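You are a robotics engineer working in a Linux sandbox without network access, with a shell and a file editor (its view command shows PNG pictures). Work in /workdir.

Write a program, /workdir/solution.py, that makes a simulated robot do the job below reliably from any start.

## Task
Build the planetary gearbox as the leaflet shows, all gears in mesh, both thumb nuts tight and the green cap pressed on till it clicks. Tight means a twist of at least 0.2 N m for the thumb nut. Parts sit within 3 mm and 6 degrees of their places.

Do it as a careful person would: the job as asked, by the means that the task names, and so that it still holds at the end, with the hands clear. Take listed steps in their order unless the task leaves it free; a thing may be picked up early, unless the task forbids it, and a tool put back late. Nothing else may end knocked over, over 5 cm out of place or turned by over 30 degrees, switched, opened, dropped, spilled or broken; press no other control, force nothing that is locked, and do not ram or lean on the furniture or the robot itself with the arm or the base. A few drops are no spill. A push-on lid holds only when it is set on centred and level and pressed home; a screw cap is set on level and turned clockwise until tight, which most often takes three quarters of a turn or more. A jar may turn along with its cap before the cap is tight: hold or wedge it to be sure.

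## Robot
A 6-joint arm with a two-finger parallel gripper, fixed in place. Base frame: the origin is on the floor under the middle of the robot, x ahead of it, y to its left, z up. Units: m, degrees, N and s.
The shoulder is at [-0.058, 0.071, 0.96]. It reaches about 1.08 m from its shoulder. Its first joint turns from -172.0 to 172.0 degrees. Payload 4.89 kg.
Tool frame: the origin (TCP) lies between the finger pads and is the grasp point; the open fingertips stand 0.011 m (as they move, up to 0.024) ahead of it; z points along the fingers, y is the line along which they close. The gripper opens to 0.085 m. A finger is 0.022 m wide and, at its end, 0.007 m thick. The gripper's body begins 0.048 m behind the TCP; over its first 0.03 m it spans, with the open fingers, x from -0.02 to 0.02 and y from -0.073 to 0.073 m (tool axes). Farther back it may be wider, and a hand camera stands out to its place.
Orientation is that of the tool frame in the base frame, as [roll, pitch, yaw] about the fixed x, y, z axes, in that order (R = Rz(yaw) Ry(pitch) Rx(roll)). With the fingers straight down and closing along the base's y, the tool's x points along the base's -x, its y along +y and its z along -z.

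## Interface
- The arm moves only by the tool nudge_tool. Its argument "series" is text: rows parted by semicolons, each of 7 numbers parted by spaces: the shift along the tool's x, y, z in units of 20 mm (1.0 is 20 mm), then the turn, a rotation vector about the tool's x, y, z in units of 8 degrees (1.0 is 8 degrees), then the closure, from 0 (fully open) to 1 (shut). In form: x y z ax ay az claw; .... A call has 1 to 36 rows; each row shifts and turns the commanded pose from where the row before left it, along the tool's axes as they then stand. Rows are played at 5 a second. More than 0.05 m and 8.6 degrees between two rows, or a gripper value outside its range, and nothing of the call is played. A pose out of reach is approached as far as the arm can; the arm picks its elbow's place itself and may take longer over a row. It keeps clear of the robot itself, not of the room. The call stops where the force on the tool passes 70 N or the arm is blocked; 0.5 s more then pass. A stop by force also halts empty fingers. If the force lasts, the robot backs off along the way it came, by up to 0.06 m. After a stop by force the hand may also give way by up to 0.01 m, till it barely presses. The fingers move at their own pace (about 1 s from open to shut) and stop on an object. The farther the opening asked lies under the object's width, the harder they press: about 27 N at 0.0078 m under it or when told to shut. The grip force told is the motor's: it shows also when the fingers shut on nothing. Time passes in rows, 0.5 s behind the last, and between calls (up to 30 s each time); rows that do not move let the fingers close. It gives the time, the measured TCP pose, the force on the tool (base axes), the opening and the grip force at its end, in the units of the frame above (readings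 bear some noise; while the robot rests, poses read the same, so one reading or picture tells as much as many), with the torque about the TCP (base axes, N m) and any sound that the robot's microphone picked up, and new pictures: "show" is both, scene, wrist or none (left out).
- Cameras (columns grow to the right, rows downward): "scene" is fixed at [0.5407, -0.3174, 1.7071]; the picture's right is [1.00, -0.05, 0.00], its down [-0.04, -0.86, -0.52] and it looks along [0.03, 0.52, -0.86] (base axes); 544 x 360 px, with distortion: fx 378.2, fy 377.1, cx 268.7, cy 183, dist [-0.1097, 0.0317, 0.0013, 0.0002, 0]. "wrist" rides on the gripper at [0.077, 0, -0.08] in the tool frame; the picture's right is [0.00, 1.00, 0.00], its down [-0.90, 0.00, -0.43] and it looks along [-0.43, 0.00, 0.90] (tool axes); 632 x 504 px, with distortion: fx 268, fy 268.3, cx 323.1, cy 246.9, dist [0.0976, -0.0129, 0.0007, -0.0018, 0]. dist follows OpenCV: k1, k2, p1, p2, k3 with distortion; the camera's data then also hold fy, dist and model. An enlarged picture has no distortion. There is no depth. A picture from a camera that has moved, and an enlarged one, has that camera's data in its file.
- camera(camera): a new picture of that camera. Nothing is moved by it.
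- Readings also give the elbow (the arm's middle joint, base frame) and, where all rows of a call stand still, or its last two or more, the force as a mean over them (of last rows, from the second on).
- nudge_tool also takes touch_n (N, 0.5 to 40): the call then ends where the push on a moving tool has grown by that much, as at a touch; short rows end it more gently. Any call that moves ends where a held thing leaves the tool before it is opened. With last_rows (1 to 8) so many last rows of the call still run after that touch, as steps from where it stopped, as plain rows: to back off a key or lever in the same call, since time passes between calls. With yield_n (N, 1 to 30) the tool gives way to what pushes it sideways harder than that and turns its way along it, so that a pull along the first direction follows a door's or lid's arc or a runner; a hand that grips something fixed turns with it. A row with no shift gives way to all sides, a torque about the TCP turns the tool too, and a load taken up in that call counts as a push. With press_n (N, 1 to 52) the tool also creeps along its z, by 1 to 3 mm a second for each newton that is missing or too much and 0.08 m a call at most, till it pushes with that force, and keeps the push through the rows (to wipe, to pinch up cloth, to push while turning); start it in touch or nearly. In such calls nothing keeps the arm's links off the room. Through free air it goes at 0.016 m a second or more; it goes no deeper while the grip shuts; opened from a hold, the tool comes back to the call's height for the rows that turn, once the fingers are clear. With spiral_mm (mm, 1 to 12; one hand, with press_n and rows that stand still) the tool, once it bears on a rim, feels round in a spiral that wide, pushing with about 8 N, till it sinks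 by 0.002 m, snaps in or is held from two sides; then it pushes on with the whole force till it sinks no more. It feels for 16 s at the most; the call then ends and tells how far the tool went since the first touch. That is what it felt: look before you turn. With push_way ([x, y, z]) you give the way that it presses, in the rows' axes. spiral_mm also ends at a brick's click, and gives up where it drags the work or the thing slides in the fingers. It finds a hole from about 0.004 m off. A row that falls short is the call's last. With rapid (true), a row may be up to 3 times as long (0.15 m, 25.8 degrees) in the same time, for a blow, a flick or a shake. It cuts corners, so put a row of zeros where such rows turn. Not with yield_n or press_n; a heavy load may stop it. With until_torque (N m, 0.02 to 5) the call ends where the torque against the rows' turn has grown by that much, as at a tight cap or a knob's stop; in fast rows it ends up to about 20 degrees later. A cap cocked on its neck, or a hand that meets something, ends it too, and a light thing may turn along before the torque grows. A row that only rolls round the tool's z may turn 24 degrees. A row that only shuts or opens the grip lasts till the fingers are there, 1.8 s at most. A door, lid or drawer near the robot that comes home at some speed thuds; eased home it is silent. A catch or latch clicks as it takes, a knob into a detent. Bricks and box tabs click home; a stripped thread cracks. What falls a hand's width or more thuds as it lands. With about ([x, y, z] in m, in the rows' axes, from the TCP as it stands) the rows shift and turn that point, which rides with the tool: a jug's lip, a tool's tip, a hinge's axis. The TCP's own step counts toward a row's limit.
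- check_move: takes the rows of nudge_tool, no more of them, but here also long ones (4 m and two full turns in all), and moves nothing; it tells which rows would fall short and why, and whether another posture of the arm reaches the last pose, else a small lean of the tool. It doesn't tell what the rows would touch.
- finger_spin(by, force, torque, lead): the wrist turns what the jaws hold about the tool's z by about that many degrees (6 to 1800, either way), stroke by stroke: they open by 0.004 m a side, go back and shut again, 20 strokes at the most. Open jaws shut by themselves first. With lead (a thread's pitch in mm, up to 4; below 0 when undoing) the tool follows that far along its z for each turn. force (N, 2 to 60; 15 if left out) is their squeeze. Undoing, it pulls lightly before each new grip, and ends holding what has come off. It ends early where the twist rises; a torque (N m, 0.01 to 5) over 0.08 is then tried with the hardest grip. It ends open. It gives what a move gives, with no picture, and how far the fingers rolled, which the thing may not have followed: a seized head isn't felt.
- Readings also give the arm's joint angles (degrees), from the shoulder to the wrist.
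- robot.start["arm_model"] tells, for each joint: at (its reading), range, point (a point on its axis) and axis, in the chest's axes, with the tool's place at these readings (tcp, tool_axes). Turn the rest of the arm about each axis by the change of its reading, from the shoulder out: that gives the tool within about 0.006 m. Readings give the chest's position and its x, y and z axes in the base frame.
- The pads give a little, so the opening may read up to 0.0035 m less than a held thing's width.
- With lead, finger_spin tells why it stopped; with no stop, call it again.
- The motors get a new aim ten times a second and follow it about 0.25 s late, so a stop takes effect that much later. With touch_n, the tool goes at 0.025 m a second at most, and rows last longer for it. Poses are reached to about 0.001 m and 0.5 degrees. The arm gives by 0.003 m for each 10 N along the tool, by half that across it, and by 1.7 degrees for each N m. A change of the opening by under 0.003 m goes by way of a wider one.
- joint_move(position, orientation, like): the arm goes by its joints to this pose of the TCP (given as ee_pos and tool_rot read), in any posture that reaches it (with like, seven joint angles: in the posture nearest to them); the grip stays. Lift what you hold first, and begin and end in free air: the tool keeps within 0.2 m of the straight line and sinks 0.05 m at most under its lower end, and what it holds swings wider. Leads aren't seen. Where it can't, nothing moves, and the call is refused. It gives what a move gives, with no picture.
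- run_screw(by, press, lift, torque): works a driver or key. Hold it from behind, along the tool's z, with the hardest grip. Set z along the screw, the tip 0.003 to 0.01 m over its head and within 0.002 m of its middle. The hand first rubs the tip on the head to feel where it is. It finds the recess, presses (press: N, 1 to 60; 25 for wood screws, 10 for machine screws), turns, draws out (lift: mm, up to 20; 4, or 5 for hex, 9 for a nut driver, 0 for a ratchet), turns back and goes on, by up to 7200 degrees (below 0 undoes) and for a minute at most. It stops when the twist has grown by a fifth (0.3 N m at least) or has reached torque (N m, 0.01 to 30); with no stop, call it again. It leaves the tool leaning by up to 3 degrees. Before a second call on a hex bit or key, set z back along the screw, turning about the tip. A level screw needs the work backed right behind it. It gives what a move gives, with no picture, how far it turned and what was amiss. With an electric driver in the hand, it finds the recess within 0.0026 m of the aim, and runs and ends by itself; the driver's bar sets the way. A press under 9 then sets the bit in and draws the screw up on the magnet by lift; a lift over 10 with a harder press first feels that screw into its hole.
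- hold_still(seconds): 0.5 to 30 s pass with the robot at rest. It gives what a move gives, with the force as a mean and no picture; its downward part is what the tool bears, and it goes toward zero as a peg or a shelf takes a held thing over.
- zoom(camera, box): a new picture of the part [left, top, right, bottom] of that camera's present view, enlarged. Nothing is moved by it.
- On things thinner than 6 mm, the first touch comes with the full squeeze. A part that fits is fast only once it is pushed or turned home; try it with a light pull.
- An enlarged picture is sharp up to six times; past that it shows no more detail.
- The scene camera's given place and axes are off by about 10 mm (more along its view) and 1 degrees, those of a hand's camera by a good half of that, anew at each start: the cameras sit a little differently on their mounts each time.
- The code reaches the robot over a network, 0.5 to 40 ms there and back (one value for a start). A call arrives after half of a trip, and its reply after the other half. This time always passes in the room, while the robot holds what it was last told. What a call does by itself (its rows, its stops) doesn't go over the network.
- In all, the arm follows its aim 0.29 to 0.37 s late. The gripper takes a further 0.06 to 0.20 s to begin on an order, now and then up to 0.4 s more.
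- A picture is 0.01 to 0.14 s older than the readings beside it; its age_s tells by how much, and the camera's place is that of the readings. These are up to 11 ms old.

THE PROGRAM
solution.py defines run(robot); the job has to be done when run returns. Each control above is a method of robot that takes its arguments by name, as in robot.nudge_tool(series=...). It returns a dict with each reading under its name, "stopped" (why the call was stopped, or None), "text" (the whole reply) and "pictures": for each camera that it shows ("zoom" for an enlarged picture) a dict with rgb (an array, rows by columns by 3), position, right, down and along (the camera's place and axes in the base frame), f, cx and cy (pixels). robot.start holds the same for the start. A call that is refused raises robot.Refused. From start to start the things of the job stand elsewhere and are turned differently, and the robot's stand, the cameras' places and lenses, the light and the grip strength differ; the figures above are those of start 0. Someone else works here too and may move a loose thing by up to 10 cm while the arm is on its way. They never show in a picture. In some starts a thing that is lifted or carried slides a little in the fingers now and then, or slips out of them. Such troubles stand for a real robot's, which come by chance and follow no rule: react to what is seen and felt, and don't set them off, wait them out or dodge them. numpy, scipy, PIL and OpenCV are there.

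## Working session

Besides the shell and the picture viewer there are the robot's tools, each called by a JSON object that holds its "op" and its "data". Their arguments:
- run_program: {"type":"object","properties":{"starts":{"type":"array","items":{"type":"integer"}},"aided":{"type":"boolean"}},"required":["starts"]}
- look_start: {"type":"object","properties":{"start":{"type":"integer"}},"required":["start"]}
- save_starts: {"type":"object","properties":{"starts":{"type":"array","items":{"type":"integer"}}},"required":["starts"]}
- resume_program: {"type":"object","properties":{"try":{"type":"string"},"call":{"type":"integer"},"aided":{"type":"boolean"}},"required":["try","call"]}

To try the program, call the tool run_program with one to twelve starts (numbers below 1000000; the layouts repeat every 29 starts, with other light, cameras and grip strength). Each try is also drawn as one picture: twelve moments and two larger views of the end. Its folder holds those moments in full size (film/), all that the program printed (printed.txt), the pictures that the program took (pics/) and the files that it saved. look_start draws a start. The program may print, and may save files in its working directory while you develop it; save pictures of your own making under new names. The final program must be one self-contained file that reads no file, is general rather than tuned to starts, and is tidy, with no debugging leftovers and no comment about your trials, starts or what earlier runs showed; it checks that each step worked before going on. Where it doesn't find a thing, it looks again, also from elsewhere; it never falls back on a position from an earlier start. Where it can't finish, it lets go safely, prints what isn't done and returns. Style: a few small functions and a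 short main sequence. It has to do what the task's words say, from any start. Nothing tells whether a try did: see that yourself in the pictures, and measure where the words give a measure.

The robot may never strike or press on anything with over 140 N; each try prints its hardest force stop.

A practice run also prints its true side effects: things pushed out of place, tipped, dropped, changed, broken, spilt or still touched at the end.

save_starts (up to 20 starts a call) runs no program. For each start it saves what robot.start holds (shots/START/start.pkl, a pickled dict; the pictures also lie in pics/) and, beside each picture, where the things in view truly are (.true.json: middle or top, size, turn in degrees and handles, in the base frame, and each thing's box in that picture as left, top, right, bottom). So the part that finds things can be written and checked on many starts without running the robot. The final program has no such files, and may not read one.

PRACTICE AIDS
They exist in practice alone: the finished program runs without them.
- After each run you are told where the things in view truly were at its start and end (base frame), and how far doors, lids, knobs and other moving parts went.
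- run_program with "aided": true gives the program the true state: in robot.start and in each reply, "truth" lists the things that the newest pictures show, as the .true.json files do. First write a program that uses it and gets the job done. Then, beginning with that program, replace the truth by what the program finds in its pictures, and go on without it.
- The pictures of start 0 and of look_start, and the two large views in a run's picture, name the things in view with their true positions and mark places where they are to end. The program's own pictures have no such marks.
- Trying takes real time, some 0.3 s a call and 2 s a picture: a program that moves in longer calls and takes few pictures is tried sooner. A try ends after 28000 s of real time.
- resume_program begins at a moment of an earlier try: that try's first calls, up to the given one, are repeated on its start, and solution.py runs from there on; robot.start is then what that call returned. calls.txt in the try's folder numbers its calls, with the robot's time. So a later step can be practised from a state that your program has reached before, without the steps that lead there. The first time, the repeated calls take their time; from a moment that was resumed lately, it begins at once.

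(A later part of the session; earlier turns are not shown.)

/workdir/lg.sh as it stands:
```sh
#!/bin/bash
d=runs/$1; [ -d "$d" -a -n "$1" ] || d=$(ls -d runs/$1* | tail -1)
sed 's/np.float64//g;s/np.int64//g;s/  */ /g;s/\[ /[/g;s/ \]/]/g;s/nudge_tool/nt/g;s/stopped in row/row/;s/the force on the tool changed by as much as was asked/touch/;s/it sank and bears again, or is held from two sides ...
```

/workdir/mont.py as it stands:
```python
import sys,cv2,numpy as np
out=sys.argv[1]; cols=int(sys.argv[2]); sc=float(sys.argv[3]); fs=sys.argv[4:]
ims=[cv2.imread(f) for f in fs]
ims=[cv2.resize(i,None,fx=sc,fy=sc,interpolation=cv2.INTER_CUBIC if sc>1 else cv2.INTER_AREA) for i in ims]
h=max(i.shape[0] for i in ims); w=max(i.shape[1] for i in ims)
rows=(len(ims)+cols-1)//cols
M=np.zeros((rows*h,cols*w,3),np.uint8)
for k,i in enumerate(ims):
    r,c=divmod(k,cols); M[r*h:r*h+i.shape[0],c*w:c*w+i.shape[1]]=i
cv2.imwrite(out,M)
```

{"op": "run_program", "data": {"starts": [0,4,5,6,8,9,10,11,12,13,14,15]}}

```text
start 0: the program ran to its end; ended at 593 s after 264 calls; force stops 0; side effects: none; picture: runs/021_start0/film.png
truly, at the start (base frame, m): gearbox base middle [0.613, 0.273, 0.785], turned -39.0 degrees; planet carrier middle [0.398, 0.587, 0.758], turned -120.0 degrees; short spacer middle [0.742, 0.35, 0.745], turned 7.0 degrees; short spacer middle [0.426, 0.229, 0.745], turned -129.0 degrees; ring gear middle [0.503, 0.477, 0.749], turned -45.0 degrees; planet gear middle [0.545, 0.631, 0.75], turned 22.0 degrees; planet gear middle [0.42, 0.359, 0.754], turned 158.0 degrees; planet gear middle [0.238, 0.366, 0.75], turned -2.0 degrees; sun gear middle [0.243, 0.522, 0.754], turned -86.0 degrees; planet carrier middle [0.793,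 -0.082, 0.758], turned -49.0 degrees; long spacer middle [0.723, -0.064, 0.753], turned 163.0 degrees; long spacer middle [0.823, 0.291, 0.749], turned 109.0 degrees; ring gear middle [0.817, 0.163, 0.749], turned -45.0 degrees; planet gear middle [0.904, -0.05, 0.75], turned 167.0 degrees; planet gear middle [0.667, 0.019, 0.754], turned -48.0 degrees; planet gear middle [1.031, 0.135, 0.75], turned -63.0 degrees
truly, at the end (base frame, m): gearbox base middle [0.834, 0.042, 0.791], turned -166.0 degrees; planet carrier middle [0.829, 0.035, 0.775], turned 133.0 degrees; ring gear middle [0.845, 0.039, 0.786], turned -7.0 degrees; planet gear middle [0.545, 0.631, 0.75], turned 22.0 degrees; planet gear middle [0.42, 0.359, 0.754], turned 158.0 degrees; planet gear middle [0.238, 0.366, 0.75], turned -2.0 degrees; sun gear middle [0.243, 0.522, 0.754], turned -86.0 degrees; planet carrier middle [0.884, -0.286, 0.758], turned -54.0 degrees; long spacer middle [0.816, -0.263, 0.753], turned 158.0 degrees; long spacer middle [0.823, 0.291, 0.749], turned 109.0 degrees; ring gear middle [0.835, 0.04, 0.774], turned -166.0 degrees; planet gear middle [1.035, -0.229, 0.75], turned -155.0 degrees; planet gear middle [0.767, -0.175, 0.754], turned -54.0 degrees; planet gear middle [1.031, 0.135, 0.75], turned -63.0 degrees; sun gear middle [0.847, -0.213, 0.758], turned 26.0 degrees; hand crank middle [0.473, 0.197, 0.755], turned 67.0 degrees
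Trying again: the ring is not on its seat
Trying again: the ring does not sit well between the fingers
Trying again: stopped in row 21: the held thing left the tool; the commanded pose is now the measured one
Trying again: the base is not to be seen
Trying again: the ring has to be taken hold of anew
FAILED Hopeless('no ring is to be found')

start 4: the program ran to its end; ended at 501 s after 244 calls; force stops 0; side effects: none; picture: runs/021_start4/film.png
truly, at the start (base frame, m): gearbox base middle [0.41, 0.212, 0.785], turned 159.0 degrees; planet carrier middle [0.268, 0.599, 0.758], turned -45.0 degrees; short spacer middle [0.407, 0.036, 0.745], turned -127.0 degrees; short spacer middle [0.225, 0.463, 0.749], turned -43.0 degrees; ring gear middle [0.36, 0.488, 0.749], turned -45.0 degrees; planet gear middle [0.58, 0.353, 0.75], turned 129.0 degrees; planet gear middle [0.486, 0.373, 0.75], turned -98.0 degrees; planet gear middle [0.109, 0.345, 0.75], turned 153.0 degrees; sun gear middle [0.208, 0.416, 0.758], turned -104.0 degrees; planet carrier middle [0.902, 0.151, 0.754], turned 31.0 degrees; long spacer middle [0.496, 0.085, 0.753], turned -86.0 degrees; long spacer middle [0.679, -0.088, 0.753], turned 125.0 degrees; ring gear middle [0.675, 0.163, 0.749], turned -45.0 degrees; planet gear middle [0.654, -0.022, 0.754], turned -107.0 degrees; planet gear middle [0.476, -0.02, 0.75], turned 163.0 degrees; planet gear middle [0.539, 0.031, 0.754], turned -38.0 degrees
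truly, at the end (base frame, m): gearbox base middle [0.494, 0.176, 0.792], turned -163.0 degrees; planet carrier middle [0.499, 0.18, 0.775], turned -35.0 degrees; short spacer middle [0.429, 0.153, 0.762], turned -161.0 degrees; short spacer middle [0.563, 0.195, 0.765], turned -42.0 degrees; ring gear middle [0.754, 0.054, 0.753], turned 173.0 degrees; planet gear middle [0.58, 0.353, 0.75], turned 129.0 degrees; planet gear middle [0.486, 0.373, 0.75], turned -98.0 degrees; planet gear middle [0.109, 0.345, 0.75], turned 153.0 degrees; sun gear middle [0.208, 0.416, 0.758], turned -104.0 degrees; planet carrier middle [0.902, 0.151, 0.754], turned 31.0 degrees; long spacer middle [0.496, 0.085, 0.753], turned -86.0 degrees; long spacer middle [0.679, -0.088, 0.753], turned 125.0 degrees; ring gear middle [0.494, 0.164, 0.793], turned -174.0 degrees; planet gear middle [0.654, -0.022, 0.754], turned -107.0 degrees; planet gear middle [0.476, -0.02, 0.75], turned 163.0 degrees; planet gear middle [0.539, 0.031, 0.754], turned -38.0 degrees
Trying again: stopped in row 7: the held thing left the tool; the commanded pose is now the measured one
Trying again: the base is not to be seen
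Trying again: the ring has to be taken hold of anew
Trying again: the ring has to be taken hold of anew
Trying again: the ring has to be taken hold of anew
Trying again: the ring has to be taken hold of anew
Trying again: the ring has to be taken hold of anew
Trying again: the ring has to be taken hold of anew
Trying again: the ring has to be taken hold of anew
Trying again: the ring has to be taken hold of anew
FAILED Hopeless('the ring could not be fitted')

start 5: the program ran to its end; ended at 883 s after 476 calls; force stops 0; side effects: none; picture: runs/021_start5/film.png
truly, at the start (base frame, m): gearbox base middle [0.625, 0.362, 0.785], turned -45.0 degrees; planet carrier middle [0.342, 0.607, 0.758], turned 137.0 degrees; short spacer middle [0.418, 0.294, 0.745], turned 73.0 degrees; short spacer middle [0.533, 0.253, 0.745], turned 125.0 degrees; ring gear middle [0.493, 0.571, 0.749], turned -43.0 degrees; planet gear middle [0.41, 0.521, 0.754], turned -136.0 degrees; planet gear middle [0.384, 0.368, 0.754], turned 49.0 degrees; planet gear middle [0.65, 0.504, 0.75], turned -45.0 degrees; sun gear middle [0.212, 0.431, 0.754], turned 170.0 degrees; planet carrier middle [0.809, 0.056, 0.758], turned 110.0 degrees; long spacer middle [0.601, 0.247, 0.749], turned 98.0 degrees; long spacer middle [0.882, -0.056, 0.749], turned -92.0 degrees; ring gear middle [0.8, 0.219, 0.749], turned -41.0 degrees; planet gear middle [0.757, 0.371, 0.75], turned 42.0 degrees; planet gear middle [0.705, 0.452, 0.75], turned 152.0 degrees; planet gear middle [0.763, -0.038, 0.754], turned -81.0 degrees
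truly, at the end (base frame, m): gearbox base middle [0.626, 0.361, 0.785], turned -45.0 degrees; planet carrier middle [0.626, 0.354, 0.798], turned 170.0 degrees; ring gear middle [0.627, 0.361, 0.797], turned -45.0 degrees; planet gear middle [0.621, 0.332, 0.802], turned -128.0 degrees; planet gear middle [0.604, 0.381, 0.802], turned 22.0 degrees; planet gear middle [0.618, 0.39, 0.773], turned -122.0 degrees; sun gear middle [0.627, 0.361, 0.806], turned 125.0 degrees; planet carrier middle [0.621, 0.356, 0.769], turned 137.0 degrees; long spacer middle [0.576, 0.411, 0.783], turned 119.0 degrees; long spacer middle [0.676, 0.312, 0.783], turned -64.0 degrees; ring gear middle [0.626, 0.361, 0.768], turned -44.0 degrees; planet gear middle [0.656, 0.355, 0.773], turned 27.0 degrees; planet gear middle [0.606, 0.34, 0.773], turned 147.0 degrees; planet gear middle [0.655, 0.371, 0.802], turned -38.0 degrees; hand crank middle [0.623, 0.361, 0.828], turned -175.0 degrees; thumb nut middle [0.576, 0.411, 0.81], turned 102.0 degrees
done

start 6: the program ran to its end; ended at 898 s after 500 calls; force stops 0; side effects: none; picture: runs/021_start6/film.png
truly, at the start (base frame, m): gearbox base middle [0.585, 0.317, 0.785], turned -45.0 degrees; planet carrier middle [0.376, 0.624, 0.758], turned -45.0 degrees; short spacer middle [0.374, 0.261, 0.745], turned 179.0 degrees; short spacer middle [0.726, 0.382, 0.745], turned 26.0 degrees; ring gear middle [0.467, 0.513, 0.749], turned -45.0 degrees; planet gear middle [0.316, 0.558, 0.754], turned 176.0 degrees; planet gear middle [0.644, 0.442, 0.75], turned 106.0 degrees; planet gear middle [0.413, 0.412, 0.754], turned 144.0 degrees; sun gear middle [0.254, 0.53, 0.758], turned 71.0 degrees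; planet carrier middle [0.854, 0.151, 0.758], turned -162.0 degrees; long spacer middle [0.411, 0.28, 0.749], turned -71.0 degrees; long spacer middle [0.403, 0.219, 0.749], turned -44.0 degrees; ring gear middle [0.759, 0.025, 0.749], turned -83.0 degrees; planet gear middle [0.493, 0.221, 0.75], turned 52.0 degrees; planet gear middle [0.655, -0.061, 0.75], turned -145.0 degrees; planet gear middle [0.456, 0.175, 0.75], turned -7.0 degrees
truly, at the end (base frame, m): gearbox base middle [0.586, 0.317, 0.785], turned -45.0 degrees; planet carrier middle [0.592, 0.32, 0.798], turned -69.0 degrees; ring gear middle [0.586, 0.317, 0.768], turned -45.0 degrees; planet gear middle [0.581, 0.288, 0.802], turned 170.0 degrees; planet gear middle [0.594, 0.288, 0.773], turned 148.0 degrees; planet gear middle [0.562, 0.336, 0.802], turned 109.0 degrees; sun gear middle [0.586, 0.317, 0.806], turned 36.0 degrees; planet carrier middle [0.588, 0.31, 0.769], turned -164.0 degrees; long spacer middle [0.536, 0.366, 0.783], turned -36.0 degrees; long spacer middle [0.635, 0.267, 0.783], turned -28.0 degrees; ring gear middle [0.586, 0.317, 0.797], turned -45.0 degrees; planet gear middle [0.557, 0.324, 0.773], turned 58.0 degrees; planet gear middle [0.613, 0.328, 0.802], turned -100.0 degrees; planet gear middle [0.606, 0.339, 0.773], turned 27.0 degrees; hand crank middle [0.589, 0.319, 0.828], turned 36.0 degrees; thumb nut middle [0.635, 0.268, 0.81], turned 106.0 degrees
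Trying again: the carrier has to be taken hold of anew
Trying again: the sun has to be taken hold of anew
done

start 8: the program ran to its end; ended at 915 s after 499 calls; force stops 0; side effects: none; picture: runs/021_start8/film.png
truly, at the start (base frame, m): gearbox base middle [0.621, 0.352, 0.785], turned -45.0 degrees; planet carrier middle [0.539, 0.69, 0.754], turned -36.0 degrees; short spacer middle [0.45, 0.679, 0.749], turned 57.0 degrees; short spacer middle [0.479, 0.454, 0.749], turned -2.0 degrees; ring gear middle [0.506, 0.563, 0.749], turned -46.0 degrees; planet gear middle [0.519, 0.309, 0.75], turned -146.0 degrees; planet gear middle [0.386, 0.464, 0.754], turned -32.0 degrees; planet gear middle [0.455, 0.288, 0.75], turned 17.0 degrees; sun gear middle [0.389, 0.671, 0.758], turned 117.0 degrees; planet carrier middle [0.965, -0.003, 0.754], turned -179.0 degrees; long spacer middle [0.472, 0.211, 0.749], turned -131.0 degrees; long spacer middle [0.698, -0.022, 0.749], turned 34.0 degrees; ring gear middle [0.817, 0.234, 0.749], turned -45.0 degrees; planet gear middle [0.563, 0.202, 0.75], turned -76.0 degrees; planet gear middle [0.71, 0.173, 0.754], turned 160.0 degrees; planet gear middle [0.707, 0.447, 0.75], turned -23.0 degrees
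truly, at the end (base frame, m): gearbox base middle [0.622, 0.352, 0.785], turned -44.0 degrees; planet carrier middle [0.627, 0.357, 0.769], turned -45.0 degrees; ring gear middle [0.622, 0.352, 0.768], turned -45.0 degrees; planet gear middle [0.593, 0.36, 0.773], turned -148.0 degrees; planet gear middle [0.593, 0.345, 0.802], turned -85.0 degrees; planet gear middle [0.643, 0.33, 0.802], turned 3.0 degrees; sun gear middle [0.622, 0.352, 0.806], turned 97.0 degrees; planet carrier middle [0.624, 0.359, 0.798], turned -16.0 degrees; long spacer middle [0.572, 0.401, 0.783], turned -134.0 degrees; long spacer middle [0.672, 0.303, 0.783], turned 20.0 degrees; ring gear middle [0.622, 0.352, 0.797], turned -44.0 degrees; planet gear middle [0.643, 0.373, 0.773], turned -59.0 degrees; planet gear middle [0.63, 0.381, 0.802], turned -175.0 degrees; planet gear middle [0.63, 0.323, 0.773], turned 30.0 degrees; sun gear middle [0.622, 0.352, 0.777], turned 103.0 degrees; hand crank middle [0.619, 0.353, 0.828], turned 157.0 degrees
Trying again: the carrier has to be taken hold of anew
Trying again: the ring is no longer where it was
done

start 9: the program ran to its end; ended at 1019 s after 531 calls; force stops 0; side effects: none; picture: runs/021_start9/film.png
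truly, at the start (base frame, m): gearbox base middle [0.656, 0.246, 0.785], turned -45.0 degrees; planet carrier middle [0.452, 0.314, 0.758], turned -138.0 degrees; short spacer middle [0.325, 0.282, 0.745], turned 141.0 degrees; short spacer middle [0.64, 0.587, 0.745], turned 90.0 degrees; ring gear middle [0.538, 0.442, 0.749], turned -45.0 degrees; planet gear middle [0.568, 0.169, 0.75], turned 135.0 degrees; planet gear middle [0.488, 0.15, 0.75], turned 135.0 degrees; planet gear middle [0.259, 0.48, 0.75], turned 54.0 degrees; sun gear middle [0.41, 0.484, 0.758], turned 64.0 degrees; planet carrier middle [1.06, 0.003, 0.754], turned 33.0 degrees; long spacer middle [0.605, 0.116, 0.749], turned 138.0 degrees; long spacer middle [0.768, -0.051, 0.753], turned -157.0 degrees; ring gear middle [0.832, 0.132, 0.749], turned -33.0 degrees; planet gear middle [0.534, 0.218, 0.75], turned 21.0 degrees; planet gear middle [0.706, 0.346, 0.75], turned -59.0 degrees; planet gear middle [0.847, -0.087, 0.754], turned -122.0 degrees
truly, at the end (base frame, m): gearbox base middle [0.657, 0.246, 0.785], turned -45.0 degrees; planet carrier middle [0.664, 0.244, 0.769], turned -105.0 degrees; ring gear middle [0.657, 0.246, 0.797], turned -45.0 degrees; planet gear middle [0.685, 0.238, 0.773], turned 120.0 degrees; planet gear middle [0.635, 0.267, 0.802], turned 118.0 degrees; planet gear middle [0.685, 0.254, 0.802], turned -2.0 degrees; sun gear middle [0.657, 0.246, 0.806], turned 49.0 degrees; planet carrier middle [0.651, 0.251, 0.798], turned 46.0 degrees; long spacer middle [0.607, 0.295, 0.783], turned 153.0 degrees; long spacer middle [0.706, 0.196, 0.783], turned -142.0 degrees; ring gear middle [0.657, 0.246, 0.768], turned 135.0 degrees; planet gear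 middle [0.649, 0.275, 0.773], turned -31.0 degrees; planet gear middle [0.636, 0.225, 0.773], turned -59.0 degrees; planet gear middle [0.649, 0.217, 0.802], turned -62.0 degrees; sun gear middle [0.657, 0.246, 0.777], turned 46.0 degrees; hand crank middle [0.654, 0.243, 0.828], turned -131.0 degrees
Trying again: the short spacer has to be taken hold of anew
Trying again: the ring does not sit well between the fingers
Trying again: the carrier has to be taken hold of anew
done

start 10: the program ran to its end; ended at 493 s after 225 calls; force stops 0; side effects: none; picture: runs/021_start10/film.png
truly, at the start (base frame, m): gearbox base middle [0.624, 0.212, 0.785], turned -45.0 degrees; planet carrier middle [0.421, 0.516, 0.758], turned -45.0 degrees; short spacer middle [0.527, 0.033, 0.745], turned 61.0 degrees; short spacer middle [0.594, 0.099, 0.745], turned -145.0 degrees; ring gear middle [0.511, 0.403, 0.749], turned -45.0 degrees; planet gear middle [0.514, 0.136, 0.75], turned -64.0 degrees; planet gear middle [0.491, 0.561, 0.75], turned 166.0 degrees; planet gear middle [0.669, 0.313, 0.75], turned 60.0 degrees; sun gear middle [0.264, 0.264, 0.754], turned -116.0 degrees; planet carrier middle [0.984, -0.056, 0.754], turned 123.0 degrees; long spacer middle [0.67, -0.128, 0.749], turned -46.0 degrees; long spacer middle [0.572, -0.059, 0.749], turned -76.0 degrees; ring gear middle [0.817, 0.093, 0.749], turned -45.0 degrees; planet gear middle [0.752, -0.147, 0.754], turned -52.0 degrees; planet gear middle [0.83, -0.132, 0.754], turned -65.0 degrees; planet gear middle [0.783, 0.003, 0.754], turned 49.0 degrees
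truly, at the end (base frame, m): gearbox base middle [0.624, 0.212, 0.785], turned -46.0 degrees; planet carrier middle [0.631, 0.21, 0.769], turned -106.0 degrees; short spacer middle [0.673, 0.162, 0.757], turned 19.0 degrees; short spacer middle [0.575, 0.262, 0.757], turned 161.0 degrees; ring gear middle [0.679, -0.002, 0.749], turned 77.0 degrees; planet gear middle [0.514, 0.136, 0.75], turned -64.0 degrees; planet gear middle [0.491, 0.561, 0.75], turned 166.0 degrees; planet gear middle [0.669, 0.313, 0.75], turned 60.0 degrees; sun gear middle [0.264, 0.264, 0.754], turned -116.0 degrees; planet carrier middle [0.984, -0.056, 0.754], turned 123.0 degrees; long spacer middle [0.67, -0.128, 0.749], turned -46.0 degrees; long spacer middle [0.572, -0.059, 0.749], turned -76.0 degrees; ring gear middle [0.817, 0.093, 0.749], turned -45.0 degrees; planet gear middle [0.752, -0.147, 0.754], turned -52.0 degrees; planet gear middle [0.83, -0.132, 0.754], turned -65.0 degrees; planet gear middle [0.783, 0.003, 0.754], turned 49.0 degrees
Trying again: the ring does not sit well between the fingers
Trying again: the ring has to be taken hold of anew
Trying again: the ring has to be taken hold of anew
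Trying again: the ring has to be taken hold of anew
Trying again: the ring has to be taken hold of anew
Trying again: the ring has to be taken hold of anew
Trying again: the ring has to be taken hold of anew
Trying again: the ring has to be taken hold of anew
Trying again: the ring has to be taken hold of anew
Trying again: the ring has to be taken hold of anew
FAILED Hopeless('the ring could not be fitted')

start 11: the program ran to its end; ended at 875 s after 489 calls; force stops 0; side effects: none; picture: runs/021_start11/film.png
truly, at the start (base frame, m): gearbox base middle [0.636, 0.293, 0.785], turned 131.0 degrees; planet carrier middle [0.35, 0.543, 0.758], turned -4.0 degrees; short spacer middle [0.212, 0.434, 0.749], turned 101.0 degrees; short spacer middle [0.385, 0.163, 0.745], turned -70.0 degrees; ring gear middle [0.467, 0.442, 0.749], turned -45.0 degrees; planet gear middle [0.51, 0.202, 0.75], turned 153.0 degrees; planet gear middle [0.297, 0.375, 0.754], turned -27.0 degrees; planet gear middle [0.378, 0.321, 0.754], turned 59.0 degrees; sun gear middle [0.473, 0.59, 0.754], turned -129.0 degrees; planet carrier middle [0.753, -0.084, 0.758], turned 142.0 degrees; long spacer middle [0.898, -0.086, 0.749], turned -102.0 degrees; long spacer middle [0.679, -0.143, 0.749], turned -167.0 degrees; ring gear middle [0.781, 0.128, 0.749], turned -45.0 degrees; planet gear middle [0.478, 0.056, 0.75], turned -179.0 degrees; planet gear middle [0.649, 0.034, 0.754], turned -81.0 degrees; planet gear middle [0.537, 0.097, 0.75], turned 119.0 degrees
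truly, at the end (base frame, m): gearbox base middle [0.636, 0.293, 0.785], turned 131.0 degrees; planet carrier middle [0.634, 0.3, 0.769], turned 10.0 degrees; ring gear middle [0.636, 0.293, 0.797], turned -49.0 degrees; planet gear middle [0.631, 0.322, 0.773], turned -123.0 degrees; planet gear middle [0.665, 0.298, 0.802], turned -63.0 degrees; planet gear middle [0.664, 0.282, 0.773], turned 27.0 degrees; sun gear middle [0.636, 0.293, 0.777], turned -140.0 degrees; planet carrier middle [0.633, 0.285, 0.798], turned 161.0 degrees; long spacer middle [0.681, 0.24, 0.783], turned -97.0 degrees; long spacer middle [0.59, 0.346, 0.783], turned 170.0 degrees; ring gear middle [0.636, 0.293, 0.768], turned -49.0 degrees; planet gear middle [0.625, 0.264, 0.802], turned -152.0 degrees; planet gear middle [0.616, 0.316, 0.802], turned -93.0 degrees; planet gear middle [0.613, 0.273, 0.773], turned 146.0 degrees; sun gear middle [0.636, 0.293, 0.806], turned 98.0 degrees; hand crank middle [0.633, 0.294, 0.828], turned 158.0 degrees
Trying again: the carrier has to be taken hold of anew
done

start 12: the program ran to its end; ended at 899 s after 478 calls; force stops 0; side effects: none; picture: runs/021_start12/film.png
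truly, at the start (base frame, m): gearbox base middle [0.544, 0.339, 0.785], turned 127.0 degrees; planet carrier middle [0.376, 0.695, 0.758], turned -45.0 degrees; short spacer middle [0.259, 0.504, 0.749], turned -15.0 degrees; short spacer middle [0.255, 0.554, 0.749], turned -19.0 degrees; ring gear middle [0.467, 0.583, 0.749], turned -45.0 degrees; planet gear middle [0.433, 0.448, 0.754], turned 172.0 degrees; planet gear middle [0.541, 0.707, 0.75], turned -37.0 degrees; planet gear middle [0.284, 0.357, 0.75], turned 24.0 degrees; sun gear middle [0.333, 0.558, 0.758], turned 127.0 degrees; planet carrier middle [0.738, 0.029, 0.758], turned 175.0 degrees; long spacer middle [0.491, 0.224, 0.749], turned 81.0 degrees; long spacer middle [0.659, 0.076, 0.753], turned -169.0 degrees; ring gear middle [0.777, 0.276, 0.749], turned -44.0 degrees; planet gear middle [0.948, 0.078, 0.75], turned -109.0 degrees; planet gear middle [0.779, 0.119, 0.754], turned -122.0 degrees; planet gear middle [0.608, 0.134, 0.754], turned -40.0 degrees
truly, at the end (base frame, m): gearbox base middle [0.544, 0.339, 0.785], turned 127.0 degrees; planet carrier middle [0.552, 0.341, 0.798], turned -80.0 degrees; ring gear middle [0.544, 0.34, 0.797], turned -53.0 degrees; planet gear middle [0.569, 0.357, 0.773], turned 172.0 degrees; planet gear middle [0.526, 0.363, 0.802], turned -75.0 degrees; planet gear middle [0.517, 0.351, 0.773], turned -8.0 degrees; sun gear middle [0.545, 0.339, 0.777], turned 98.0 degrees; planet carrier middle [0.538, 0.343, 0.769], turned 67.0 degrees; long spacer middle [0.503, 0.396, 0.783], turned 113.0 degrees; long spacer middle [0.586, 0.283, 0.783], turned 159.0 degrees; ring gear middle [0.545, 0.339, 0.768], turned -53.0 degrees; planet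 gear middle [0.534, 0.311, 0.802], turned -76.0 degrees; planet gear middle [0.548, 0.31, 0.773], turned -38.0 degrees; planet gear middle [0.574, 0.344, 0.802], turned -15.0 degrees; sun gear middle [0.544, 0.34, 0.806], turned 110.0 degrees; hand crank middle [0.542, 0.337, 0.828], turned -131.0 degrees
done

start 13: the program ran to its end; ended at 868 s after 476 calls; force stops 0; side effects: none; picture: runs/021_start13/film.png
truly, at the start (base frame, m): gearbox base middle [0.628, 0.194, 0.785], turned -48.0 degrees; planet carrier middle [0.417, 0.527, 0.758], turned 71.0 degrees; short spacer middle [0.492, 0.021, 0.745], turned 32.0 degrees; short spacer middle [0.349, 0.46, 0.749], turned -50.0 degrees; ring gear middle [0.503, 0.407, 0.749], turned -45.0 degrees; planet gear middle [0.55, 0.544, 0.75], turned 165.0 degrees; planet gear middle [0.478, 0.109, 0.75], turned -101.0 degrees; planet gear middle [0.366, 0.271, 0.754], turned 16.0 degrees; sun gear middle [0.236, 0.437, 0.754], turned 120.0 degrees; planet carrier middle [0.737, -0.084, 0.758], turned 1.0 degrees; long spacer middle [0.753, 0.305, 0.749], turned -98.0 degrees; long spacer middle [0.551, -0.003, 0.749], turned -41.0 degrees; ring gear middle [0.817, 0.093, 0.749], turned -45.0 degrees; planet gear middle [0.582, 0.065, 0.75], turned 62.0 degrees; planet gear middle [0.948, 0.178, 0.75], turned 129.0 degrees; planet gear middle [0.643, -0.124, 0.75], turned 37.0 degrees
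truly, at the end (base frame, m): gearbox base middle [0.628, 0.193, 0.785], turned -48.0 degrees; planet carrier middle [0.623, 0.199, 0.798], turned 44.0 degrees; ring gear middle [0.628, 0.193, 0.797], turned 132.0 degrees; planet gear middle [0.657, 0.201, 0.802], turned 142.0 degrees; planet gear middle [0.606, 0.173, 0.773], turned -65.0 degrees; planet gear middle [0.656, 0.185, 0.773], turned -4.0 degrees; sun gear middle [0.628, 0.194, 0.806], turned 81.0 degrees; planet carrier middle [0.626, 0.201, 0.769], turned 13.0 degrees; long spacer middle [0.675, 0.141, 0.783], turned -31.0 degrees; ring gear middle [0.628, 0.194, 0.768], turned -48.0 degrees; planet gear middle [0.621, 0.223, 0.773], turned 26.0 degrees; planet gear middle [0.62, 0.165, 0.802], turned 173.0 degrees; planet gear middle [0.608, 0.215, 0.802], turned 53.0 degrees; sun gear middle [0.628, 0.193, 0.777], turned 44.0 degrees; hand crank middle [0.628, 0.198, 0.828], turned 81.0 degrees; thumb nut middle [0.675, 0.141, 0.81], turned -80.0 degrees
done

start 14: the program ran to its end; ended at 1337 s after 527 calls; force stops 0; side effects: none; picture: runs/021_start14/film.png
truly, at the start (base frame, m): gearbox base middle [0.733, -0.289, 0.785], turned -146.0 degrees; planet carrier middle [1.033, -0.075, 0.758], turned -97.0 degrees; short spacer middle [0.564, -0.194, 0.745], turned 162.0 degrees; short spacer middle [0.773, -0.033, 0.749], turned 138.0 degrees; ring gear middle [0.902, -0.149, 0.749], turned -135.0 degrees; planet gear middle [0.865, 0.018, 0.754], turned -134.0 degrees; planet gear middle [0.682, -0.174, 0.75], turned 96.0 degrees; planet gear middle [0.733, -0.062, 0.754], turned -45.0 degrees; sun gear middle [0.708, 0.046, 0.754], turned -47.0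 degrees; planet carrier middle [0.43, -0.338, 0.758], turned -14.0 degrees; long spacer middle [0.346, -0.381, 0.753], turned -133.0 degrees; long spacer middle [0.44, -0.465, 0.753], turned 131.0 degrees; ring gear middle [0.586, -0.468, 0.749], turned -135.0 degrees; planet gear middle [0.534, -0.146, 0.75], turned 130.0 degrees; planet gear middle [0.357, -0.463, 0.754], turned -25.0 degrees; planet gear middle [0.524, -0.395, 0.754], turned -180.0 degrees
truly, at the end (base frame, m): gearbox base middle [0.732, -0.288, 0.785], turned -146.0 degrees; planet carrier middle [0.738, -0.292, 0.798], turned -122.0 degrees; short spacer middle [0.79, -0.249, 0.757], turned -115.0 degrees; ring gear middle [0.732, -0.289, 0.768], turned -146.0 degrees; planet gear middle [0.733, -0.259, 0.802], turned 180.0 degrees; planet gear middle [0.716, -0.264, 0.773], turned 81.0 degrees; planet gear middle [0.718, -0.315, 0.773], turned -129.0 degrees; sun gear middle [0.732, -0.289, 0.777], turned -61.0 degrees; planet carrier middle [0.74, -0.288, 0.769], turned -88.0 degrees; long spacer middle [0.79, -0.249, 0.783], turned 158.0 degrees; ring gear middle [0.732, -0.289, 0.797], turned -146.0 degrees; planet gear middle [0.758, -0.304, 0.802], turned 118.0 degrees; planet gear middle [0.705, -0.303, 0.802], turned 29.0 degrees; planet gear middle [0.762, -0.287, 0.773], turned -128.0 degrees; sun gear middle [0.732, -0.288, 0.806], turned -47.0 degrees; hand crank middle [0.722, -0.285, 0.832], turned -172.0 degrees
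Trying again: the carrier has to be taken hold of anew
Trying again: the crank is not on its seat
FAILED Hopeless('no crank is to be found')

start 15: the program ran to its end; ended at 959 s after 525 calls; force stops 0; side effects: none; picture: runs/021_start15/film.png
truly, at the start (base frame, m): gearbox base middle [0.645, 0.241, 0.785], turned -47.0 degrees; planet carrier middle [0.427, 0.521, 0.758], turned -123.0 degrees; short spacer middle [0.484, 0.145, 0.745], turned -129.0 degrees; short spacer middle [0.612, 0.082, 0.745], turned 69.0 degrees; ring gear middle [0.529, 0.44, 0.749], turned -42.0 degrees; planet gear middle [0.311, 0.378, 0.754], turned -168.0 degrees; planet gear middle [0.753, 0.322, 0.75], turned 117.0 degrees; planet gear middle [0.542, 0.174, 0.75], turned -15.0 degrees; sun gear middle [0.608, 0.628, 0.754], turned 114.0 degrees; planet carrier middle [0.956, 0.041, 0.758], turned -155.0 degrees; long spacer middle [0.556, 0.089, 0.749], turned 171.0 degrees; long spacer middle [0.781, -0.035, 0.753], turned -2.0 degrees; ring gear middle [0.841, 0.121, 0.749], turned -47.0 degrees; planet gear middle [0.918, -0.038, 0.754], turned 76.0 degrees; planet gear middle [1.089, 0.139, 0.75], turned -75.0 degrees; planet gear middle [0.829, 0.0, 0.754], turned -47.0 degrees
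truly, at the end (base frame, m): gearbox base middle [0.645, 0.241, 0.785], turned -46.0 degrees; planet carrier middle [0.652, 0.239, 0.769], turned -106.0 degrees; ring gear middle [0.645, 0.241, 0.797], turned -46.0 degrees; planet gear middle [0.636, 0.212, 0.802], turned -177.0 degrees; planet gear middle [0.674, 0.232, 0.773], turned 90.0 degrees; planet gear middle [0.623, 0.22, 0.773], turned 1.0 degrees; sun gear middle [0.645, 0.241, 0.777], turned 103.0 degrees; planet carrier middle [0.653, 0.242, 0.798], turned -77.0 degrees; long spacer middle [0.597, 0.292, 0.783], turned -160.0 degrees; long spacer middle [0.694, 0.19, 0.783], turned 23.0 degrees; ring gear middle [0.645, 0.241, 0.768], turned -46.0 degrees; planet gear middle [0.675, 0.247, 0.802], turned 94.0 degrees; planet gear middle [0.625, 0.263, 0.802], turned -87.0 degrees; planet gear middle [0.638, 0.27, 0.773], turned -91.0 degrees; sun gear middle [0.646, 0.241, 0.806], turned -144.0 degrees; hand crank middle [0.643, 0.238, 0.828], turned -141.0 degrees
Trying again: the short spacer is no longer where it was
Trying again: the planet has to be taken hold of anew
Trying again: the sun has to be taken hold of anew
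Trying again: the crank has to be taken hold of anew
done
```

```bash
cd /workdir; python3 x/stats.py 021 | grep -v '^start\(0\|4\|10\) ' | cut -c1-150
```

```text
carrier16        exam 0.66/0.71  2nd 0.67/0.72  hold 0.65/0.70  there 0.54/0.64  base 0.70/0.77  seen 0.74/0.77
short spacer12   exam 0.80/0.95  2nd 0.02/0.94  hold 0.81/0.92  there 0.27/0.67  base 0.58/0.73  seen 0.77/0.95
ring23           exam 0.55/0.80  2nd 0.04/0.76  hold 0.24/0.88  there 0.01/0.73  base 0.01/0.74  seen 0.73/0.84  carr 0.72/0.74
planet24         exam 0.73/0.82  2nd 0.75/0.84  hold 0.79/0.83  there 0.49/0.62  base 0.64/0.72  seen 0.80/0.84  carr 0.47/0.69
sun24            exam 0.74/0.80  2nd 0.82/0.85  hold 0.82/0.85  there 0.56/0.63  base 0.66/0.70  carr 0.76/0.79
carrier45        exam 0.61/0.71  2nd 0.61/0.70  hold 0.67/0.71  there 0.48/0.60  base 0.67/0.71  seen 0.73/0.76
long spacer34    exam 0.83/0.90  2nd 0.80/0.87  hold 0.92/0.94  there 0.36/0.49  base 0.59/0.72  seen 0.74/0.83
ring52           exam 0.77/0.83  2nd 0.57/0.74  hold 0.85/0.91  there 0.55/0.72  base 0.76/0.78  seen 0.71/0.78  carr 0.71/0.74
planet53         exam 0.73/0.81  2nd 0.69/0.81  hold 0.77/0.84  there 0.33/0.63  base 0.65/0.76  seen 0.81/0.85  carr 0.56/0.69
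sun53            exam 0.74/0.76  2nd 0.81/0.86  hold 0.81/0.84  there 0.49/0.67  base 0.68/0.74  carr 0.80/0.83
nut63            exam 0.58/0.78  2nd 0.63/0.74  hold 0.72/0.77  there 0.28/0.58  base 0.66/0.77  carr 0.71/0.78
crank74          exam 0.65/0.78  2nd 0.56/0.70  hold 0.63/0.68  there 0.39/0.68  base 0.68/0.73  seen 0.34/0.71
cap83            exam 0.80/0.88  2nd 0.81/0.87  hold 0.85/0.88  there 0.60/0.71  base 0.77/0.85  carr 0.90/0.93
start11 c211 carrier45 TROUBLE the carrier has to be taken hold of anew
start11 c352 planet53 seen planet [-1.37 0.21 -0.99 -0.13 0.05 -2.89] 0.85
start12 c216 carrier45 lowered [-0.09 -0.01 5.85 0.1 0.1 0.03] [0.6, -0.1, 0.2] 18.0
start12 c217 carrier45 pressed [-0.35 0.17 -0.75 0.1 -0.2 -0.07] [0.3, -2.4, 5.1] [-0.05, 0.1, 0.06] 18.0
start12 c394 nut63 seen nut [ 0.48 -1.78 -3.24 -4.44 1.91 1.36] 0.72
start12 c432 nut63 seen nut [ 0.98 -0.15 0.09 -0.18 -3.12 -4.88] 0.8
start13 c393 nut63 seen nut [ 1.08 0.4 -1.33 -0.35 -3.29 -6.23] 0.76
start14 c56 carrier16 hold [-0.68 -0.05 -3.03] [-2.14 -3.92 0.1 ] 0.67 18.1
start14 c210 carrier45 TROUBLE the carrier has to be taken hold of anew
start14 c253 long spacer34 seen long spacer [ 0.62 -1.18 -2.22 -2.17 -1.27 -0.01] 0.8
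start14 c451 crank74 hold [ -2.24 0.67 -12.99] [-4.77 -5.4 -2.17] 0.73 11.5
start14 c460 crank74 seen crank [ 3.72 -2.44 4.46 6.42 -1.2 -6.94] 0.34
start14 c463 crank74 seen crank [ 2.29 -2.66 4.81 2.07 1. -5.54] 0.52
start14 c463 crank74 TROUBLE the crank is not on its seat
start14 c525 crank74 FAILED Traceback (most recent call last):
start15 c70 short spacer12 TROUBLE the short spacer is no longer where it was
start15 c129 ring23 pressed [ 0.15 -1.3 -4.22 0.5 -0.2 0.4 ] [-0.4, -0.8, 0.9] [0.01, 0.04, 0.03] 20.0
start15 c205 sun24 hold [-0.07 -0.21 -2.8 ] [0.14 0.39 0.25] 0.85 16.0
start15 c339 planet53 TROUBLE the planet has to be taken hold of anew
start15 c370 sun53 TROUBLE the sun has to be taken hold of anew
start15 c464 nut63 seen nut [ 1.41 -0.44 -1.59 -0.96 -3.09 23.48] 0.77
start15 c475 crank74 TROUBLE the crank has to be taken hold of anew
start15 c492 crank74 lowered [ 0.18 0.38 5.66 -0.2 0. -0.01] [0.4, 0.3, -0.8] 17.9
start15 c493 crank74 pressed [-0.25 0.57 -0.74 0.2 -0.2 -0.01] [-1.9, -1.7, 4.4] [-0.1, 0.05, -0.03] 17.9
start5 c394 nut63 seen nut [ 0.64 -0.09 -0.39 -3.32 -1.79 22.48] 0.77
start5 c428 nut63 base [-1.27 0.07 0. 0. 0. -0.37] 0.78
start5 c443 crank74 lowered [-0.4 0.15 6.08 0. -0.4 0.16] [0.2, -0.3, 0.0] 17.8
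start5 c444 crank74 pressed [-0.41 0.04 -1.02 -0. -0.2 -0.14] [-1.4, -0.3, 4.9] [0.02, 0.06, -0.01] 17.8
start6 c210 carrier45 TROUBLE the carrier has to be taken hold of anew
start6 c361 sun53 TROUBLE the sun has to be taken hold of anew
start6 c453 nut63 seen nut [ 1.66 0.74 -2.62 -1.03 -3.49 26.19] 0.78
start8 c56 carrier16 TROUBLE the carrier has to be taken hold of anew
start8 c121 ring23 TROUBLE the ring is no longer where it was
start9 c92 short spacer12 TROUBLE the short spacer has to be taken hold of anew
start9 c128 ring23 pressed [-0.02 -0.28 17.94 0.51 0.05 -0.37] [0.3, -0.1, 0.5] [0.02, -0.02, -0.01] 20.0
start9 c129 ring23 pressed [ 0.81 -0.52 14.25 0.02 -0.04 -1.77] [0.9, 0.3, 2.0] [-0.03, 0.05, 0.19] 20.0
start9 c130 ring23 pressed [ 0.06 0.01 11.65 -0.28 -0.39 -5.27] [0.5, 0.3, 0.3] [-0.02, -0.03, 0.17] 20.0
start9 c131 ring23 hold [-11.74 4.46 1.71] [ -5.41 19.6 -14.89] 0.42 20.0
start9 c131 ring23 TROUBLE the ring does not sit well between the fingers
start9 c150 ring23 pressed [-0.25 1.06 20.69 -0.35 -0.52 0.76] [-1.2, -0.7, -0.6] [-0.06, 0.0, -0.01] 20.1
start9 c151 ring23 pressed [-0.14 1.67 19.6 -1.25 -0.43 0.96] [1.4, 0.6, -0.2] [-0.01, -0.07, 0.01] 20.1
start9 c152 ring23 pressed [-0.26 1.61 16.5 -0.75 -0.83 0.56] [-1.2, 0.2, 0.8] [-0.07, -0.02, -0.04] 20.1
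start9 c153 ring23 hold [ 1.5 -9.03 3.29] [-11.46 -0.33 -9.72] 0.5 20.1
start9 c156 ring23 hold [-1.26 7.93 0.46] [11.58 3.13 9.07] 0.9 20.1
start9 c160 ring23 pressed [-1.73 1.36 39.39 0.28 0.08 -0.27] [-0.2, -0.1, 0.7] [-0.02, -0.02, 0.0] 20.1
start9 c227 planet24 seen carrier [ 1.57 -0.22 2.47 -0.17 -1.59 0.15] 0.47
start9 c254 carrier45 TROUBLE the carrier has to be taken hold of anew
start9 c450 nut63 seen nut [ 0.87 -0.25 -1.1 -3.1 -1.26 16.45] 0.76
```

```bash
cd /workdir && for s in 0 4 10; do echo "#### $s"; ./lg.sh 021_start$s | sed -n '/step 3 /,$p' | cut -c1-170 | head -24; done
```

```text
#### 0
[206.9 c105] === step 3 ('ring', 0, 23) real 455.27 cpu 42.6
[209.6 c107] examine ring [816.47 163.13 742.34] 0:0.82/153
[209.6 c107] grips 9 [17. 26. 26. 49. 35. 32. 35. 33. 59.]
[213.6 c109] second look [-0.01 -0.04 0.07 0. 0. 0.01] 0.74 grip [-70. 0. 1.5 0. 0. -0.] tilt 0.0 z 4.13
[218.2 c112] gripped 20.2 26.6 [0.4, -1.1, 0.3] err [0.27 0.08 -0.27 -0.1 -0.2 0.12]
[221.5 c114] hold [-0.23 -0.12 0.15] [-0.02 -0.42 -0.01] 0.84 20.2
[221.5 c115] base there 0.79
[224.9 c117] entry err [0.43 0.37 0.38 0.1 0.1 0.14] [0.1, -0.1, -0.9] roll -47.45
[245.2 c118] pressed [0.12 0.15 3.89 -0.5 0.2 0.14] [1.3, -0.6, 5.7] [0.02, -0.04, 0.16] 20.2
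[245.2 c119] ! nt row 3: sank None [-0.3, -0.5, 0.7]
[250.2 c119] pressed [0.11 0.17 2.49 0.4 0.3 -1.66] [-0.3, -0.5, 0.7] [-0.03, -0.02, -0.07] 20.2
[250.2 c120] ! nt row 3: sank None [-0.3, 0.3, 0.4]
[264.3 c120] pressed [0.24 0.31 -2.01 0.4 -0. -0.96] [-0.3, 0.3, 0.4] [0.05, 0.04, -0.01] 20.2
[268.6 c124] base [-0.35 -0.02 0. 0. 0. 0.04] 0.73
[268.6 c125] seen ring [0.51 0.2 7.95 -0.06 -5.45 0.99] 0.84
[271.8 c127] base [0.06 0.35 0. 0. 0. 0.09] 0.64
[271.8 c128] seen ring [0.64 0.05 7.89 -0.1 -4.73 0.85] 0.73
[271.8 c128] TROUBLE the ring is not on its seat
[273.9 c130] examine ring [613.15 272.76 742.34] 0:0.24/-55 0:0.23/-71 0:0.43/-6 0:0.22/-54 0:0.13/-65 0:0.11/-55 0:0.13/-44
[281.4 c132] twice 4:0.23/-115 4:0.14/-213 5:0.74/220 2:0.24/-115 7:0.16/-145 2:0.08/-125 2:0.09/-108 [612.71 273.2 771.28]
[281.4 c132] grips 3 [61. 78. 11.]
[288.4 c134] second look [0.01 -0.06 -0.12 -0.16 0.12 -0.04] 0.8 grip [70. 0. 1.5 0. 0. 180.] tilt 4.92 z 30.83
[293.1 c137] gripped 19.9 26.3 [-0.4, -0.3, 0.2] err [0.14 0.03 0.65 -0.17 -0.11 0.02]
[295.2 c139] hold [-7.35 -0.22 -48.83] [-1.49 -40.78 0.9] 0.24 19.9
#### 4
[220.8 c104] === step 3 ('ring', 0, 23) real 482.78 cpu 43.44
[223.7 c106] examine ring [675.69 163.6 742.05] 0:0.82/150
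[223.7 c106] grips 22 [25. 24. 32. 63. 35. 31. 46. 31. 59. 42. 35. 39. 68. 43.]
[230.0 c108] second look [-0.02 -0.02 0.06 0. 0. -0.01] 0.8 grip [70. 0. 1.5 0. 0. 180.] tilt 0.0 z 4.28
[234.6 c111] gripped 20.2 31.8 [-0.5, 0.4, 1.0] err [0.69 -0.34 0.06 0.3 0. 0.02]
[240.6 c113] hold [-0.17 0.07 0.06] [-0.45 0.2 0.02] 0.88 20.2
[240.6 c114] base there 0.76
[244.1 c116] entry err [0.07 0.18 0.5 -0.05 -0.2 0.13] [0.2, -0.2, 0.5] roll -28.05
[244.1 c117] ! nt row 3: sank None [-0.3, -0.6, 0.0]
[257.7 c117] pressed [-0.53 0.57 19.41 1.25 0.4 0.13] [-0.3, -0.6, 0.0] [-0.02, -0.02, 0.24] 20.2
[257.7 c118] ! nt row 3: sank None [0.5, -1.3, -0.2]
[270.7 c118] pressed [0.3 0.32 17.11 1.59 0.66 -3.68] [0.5, -1.3, -0.2] [-0.03, 0.03, 0.07] 20.2
[288.0 c119] pressed [0.53 1.53 14.31 1.57 -0.18 -7.57] [-2.9, -7.3, 8.3] [-0.23, 0.0, -0.18] 19.4
[288.0 c120] hold [-2.25 2.17 3.15] [-10.79 3.09 0.16] 0.51 19.4
[292.8 c123] hold [-0.84 3.46 -19.29] [5.23 -16.78 2.07] 0.86 20.3
[292.8 c124] base there 0.13
[292.8 c125] base [-5.62 -6.1 0. 0. 0. 5.37] 0.19
[292.8 c126] ! nt row 7: the held thing left the tool None [1.6, 0.7, -2.5]
[295.3 c126] TROUBLE row 7: the held thing left the tool; the commanded pose is now the measured one
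[295.3 c126] LOST ring [415.43 211.14 972.38]
[297.8 c128] examine ring [413.73 211.17 742.05] 0:0.09/-127 0:0.07/-150 0:0.06/-154 0:0.09/-147 0:0.10/-132 0:0.14/-106 0:0.10/-92
[305.9 c131] patch ring [519.85 507.63 742.55] 0.0 0.13
[305.9 c132] patch ring [454.82 216.04 741.22] 0.0 0.1
[305.9 c133] patch ring [443.27 142.47 740.95] 0.0 0.11
#### 10
[199.0 c104] === step 3 ('ring', 0, 23) real 430.39 cpu 41.96
[202.5 c106] examine ring [510.57 402.89 741.95] 0:0.89/180
[202.5 c106] grips 27 [35. 26. 39. 74. 31. 74. 43. 28. 55. 42. 36. 38. 78. 78.]
[208.1 c108] second look [-0.03 -0.01 0.04 0. 0. 0.] 0.83 grip [70. 0. 1.5 0. 0. 180.] tilt 0.0 z 4.29
[212.6 c111] gripped 19.9 24.1 [0.5, 1.0, 0.5] err [-0.06 0.1 0.17 0.1 -0.2 -0.09]
[219.1 c113] hold [0.03 0.13 0.02] [0.12 0.02 0.09] 0.91 19.9
[219.1 c114] base there 0.76
[222.5 c116] entry err [-0.23 0.08 -0.3 -0. -0. -0.11] [0.2, 0.1, -0.2] roll -48.41
[222.5 c117] ! nt row 3: sank None [-1.9, 1.0, 1.0]
[231.2 c117] pressed [0.17 0.05 20.7 0.5 -0.1 0.19] [-1.9, 1.0, 1.0] [-0.01, 0.02, -0.01] 19.9
[231.2 c118] ! nt row 3: sank None [-1.7, -0.8, 1.0]
[244.6 c118] pressed [-0.75 -0.08 16.31 0.9 0.4 -0.51] [-1.7, -0.8, 1.0] [-0.05, 0.0, -0.12] 19.9
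[244.6 c119] ! nt row 3: sank None [0.5, 0.8, 0.6]
[256.7 c119] pressed [-0.76 0.05 13.71 0.4 0.2 0.89] [0.5, 0.8, 0.6] [0.07, -0.06, 0.12] 19.9
[256.7 c120] hold [-0.84 0.13 0.06] [4.22 -5.65 11.69] 0.26 19.9
[256.7 c120] TROUBLE the ring does not sit well between the fingers
[262.5 c122] ! nt row 11: touch None [-0.2, 0.8, 0.0]
[265.2 c122] set down [694.42 66.69 741.69 -0.18 -0.14 -102.69] short 2.51 tilt 0.1
[272.2 c126] examine ring [678.18 -2.11 741.95] 0:0.80/143
[272.2 c126] grips 96 [47. 68. 55. 79. 49. 94. 56. 67. 59. 55. 90. 69. 56. 103.]
[278.0 c128] second look [0. -0.01 -0.01 0. 0. -0.03] 0.82 grip [-0. -48.5 1.5 0. 0. 180.] tilt 0.0 z 4.32
[282.4 c131] gripped 12.4 23.5 [-0.6, 0.2, -0.3] err [0.45 0.77 0.14 -0.1 0.1 -0.12]
[282.4 c131] TROUBLE the ring has to be taken hold of anew
[284.9 c133] ! nt row 10: touch None [0.0, 0.6, 0.6]
```

```bash
cd /workdir && python3 mont.py v/m.png 3 0.72 runs/021_start4/o0120* runs/021_start10/o0120* runs/021_start9/o0131* runs/021_start9/o0153* runs/021_start0/o0125* runs/021_start10/o0113*; for s in 5 6 8 9 11 12 13 14 15; do echo -n "$s: "; ./lg.sh 021_start$s | sed -n "/('ring'/,/seen ring/p" | grep 'gripped\|pressed\|entry' | awk '/gripped/{printf "| F%s ",$5} /entry/{t=substr($1,2)} /pressed/{printf "z%s(%.0fs) ",$6,substr($1,2)-t; t=substr($1,2)}'; echo; done
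```

```text
5: | F33.5 z-0.16(17s) | F33.6 z0.02(6s) 
6: | F28.8 z-0.53(7s) | F29.0 z-0.27(5s) 
8: | F39.8 z0.34(6s) | F39.9 z0.(3s) 
9: | F30.9 z17.94(8s) z14.25(14s) z11.65(14s) | F30.6 z20.69(9s) z19.6(5s) z16.5(13s) z39.39(4s) z-0.09(6s) | F30.9 z-0.18(4s) 
11: | F25.1 z-0.35(10s) | F25.2 z-0.35(7s) 
12: | F40.5 z-0.21(7s) | F40.8 z0.17(6s) 
13: | F36.7 z-0.1(6s) | F36.8 z-0.14(8s) 
14: | F41.8 z-0.37(9s) | F41.5 z-0.39(6s) 
15: | F30.2 z-4.22(9s) | F31.2 z-0.29(4s) 
```

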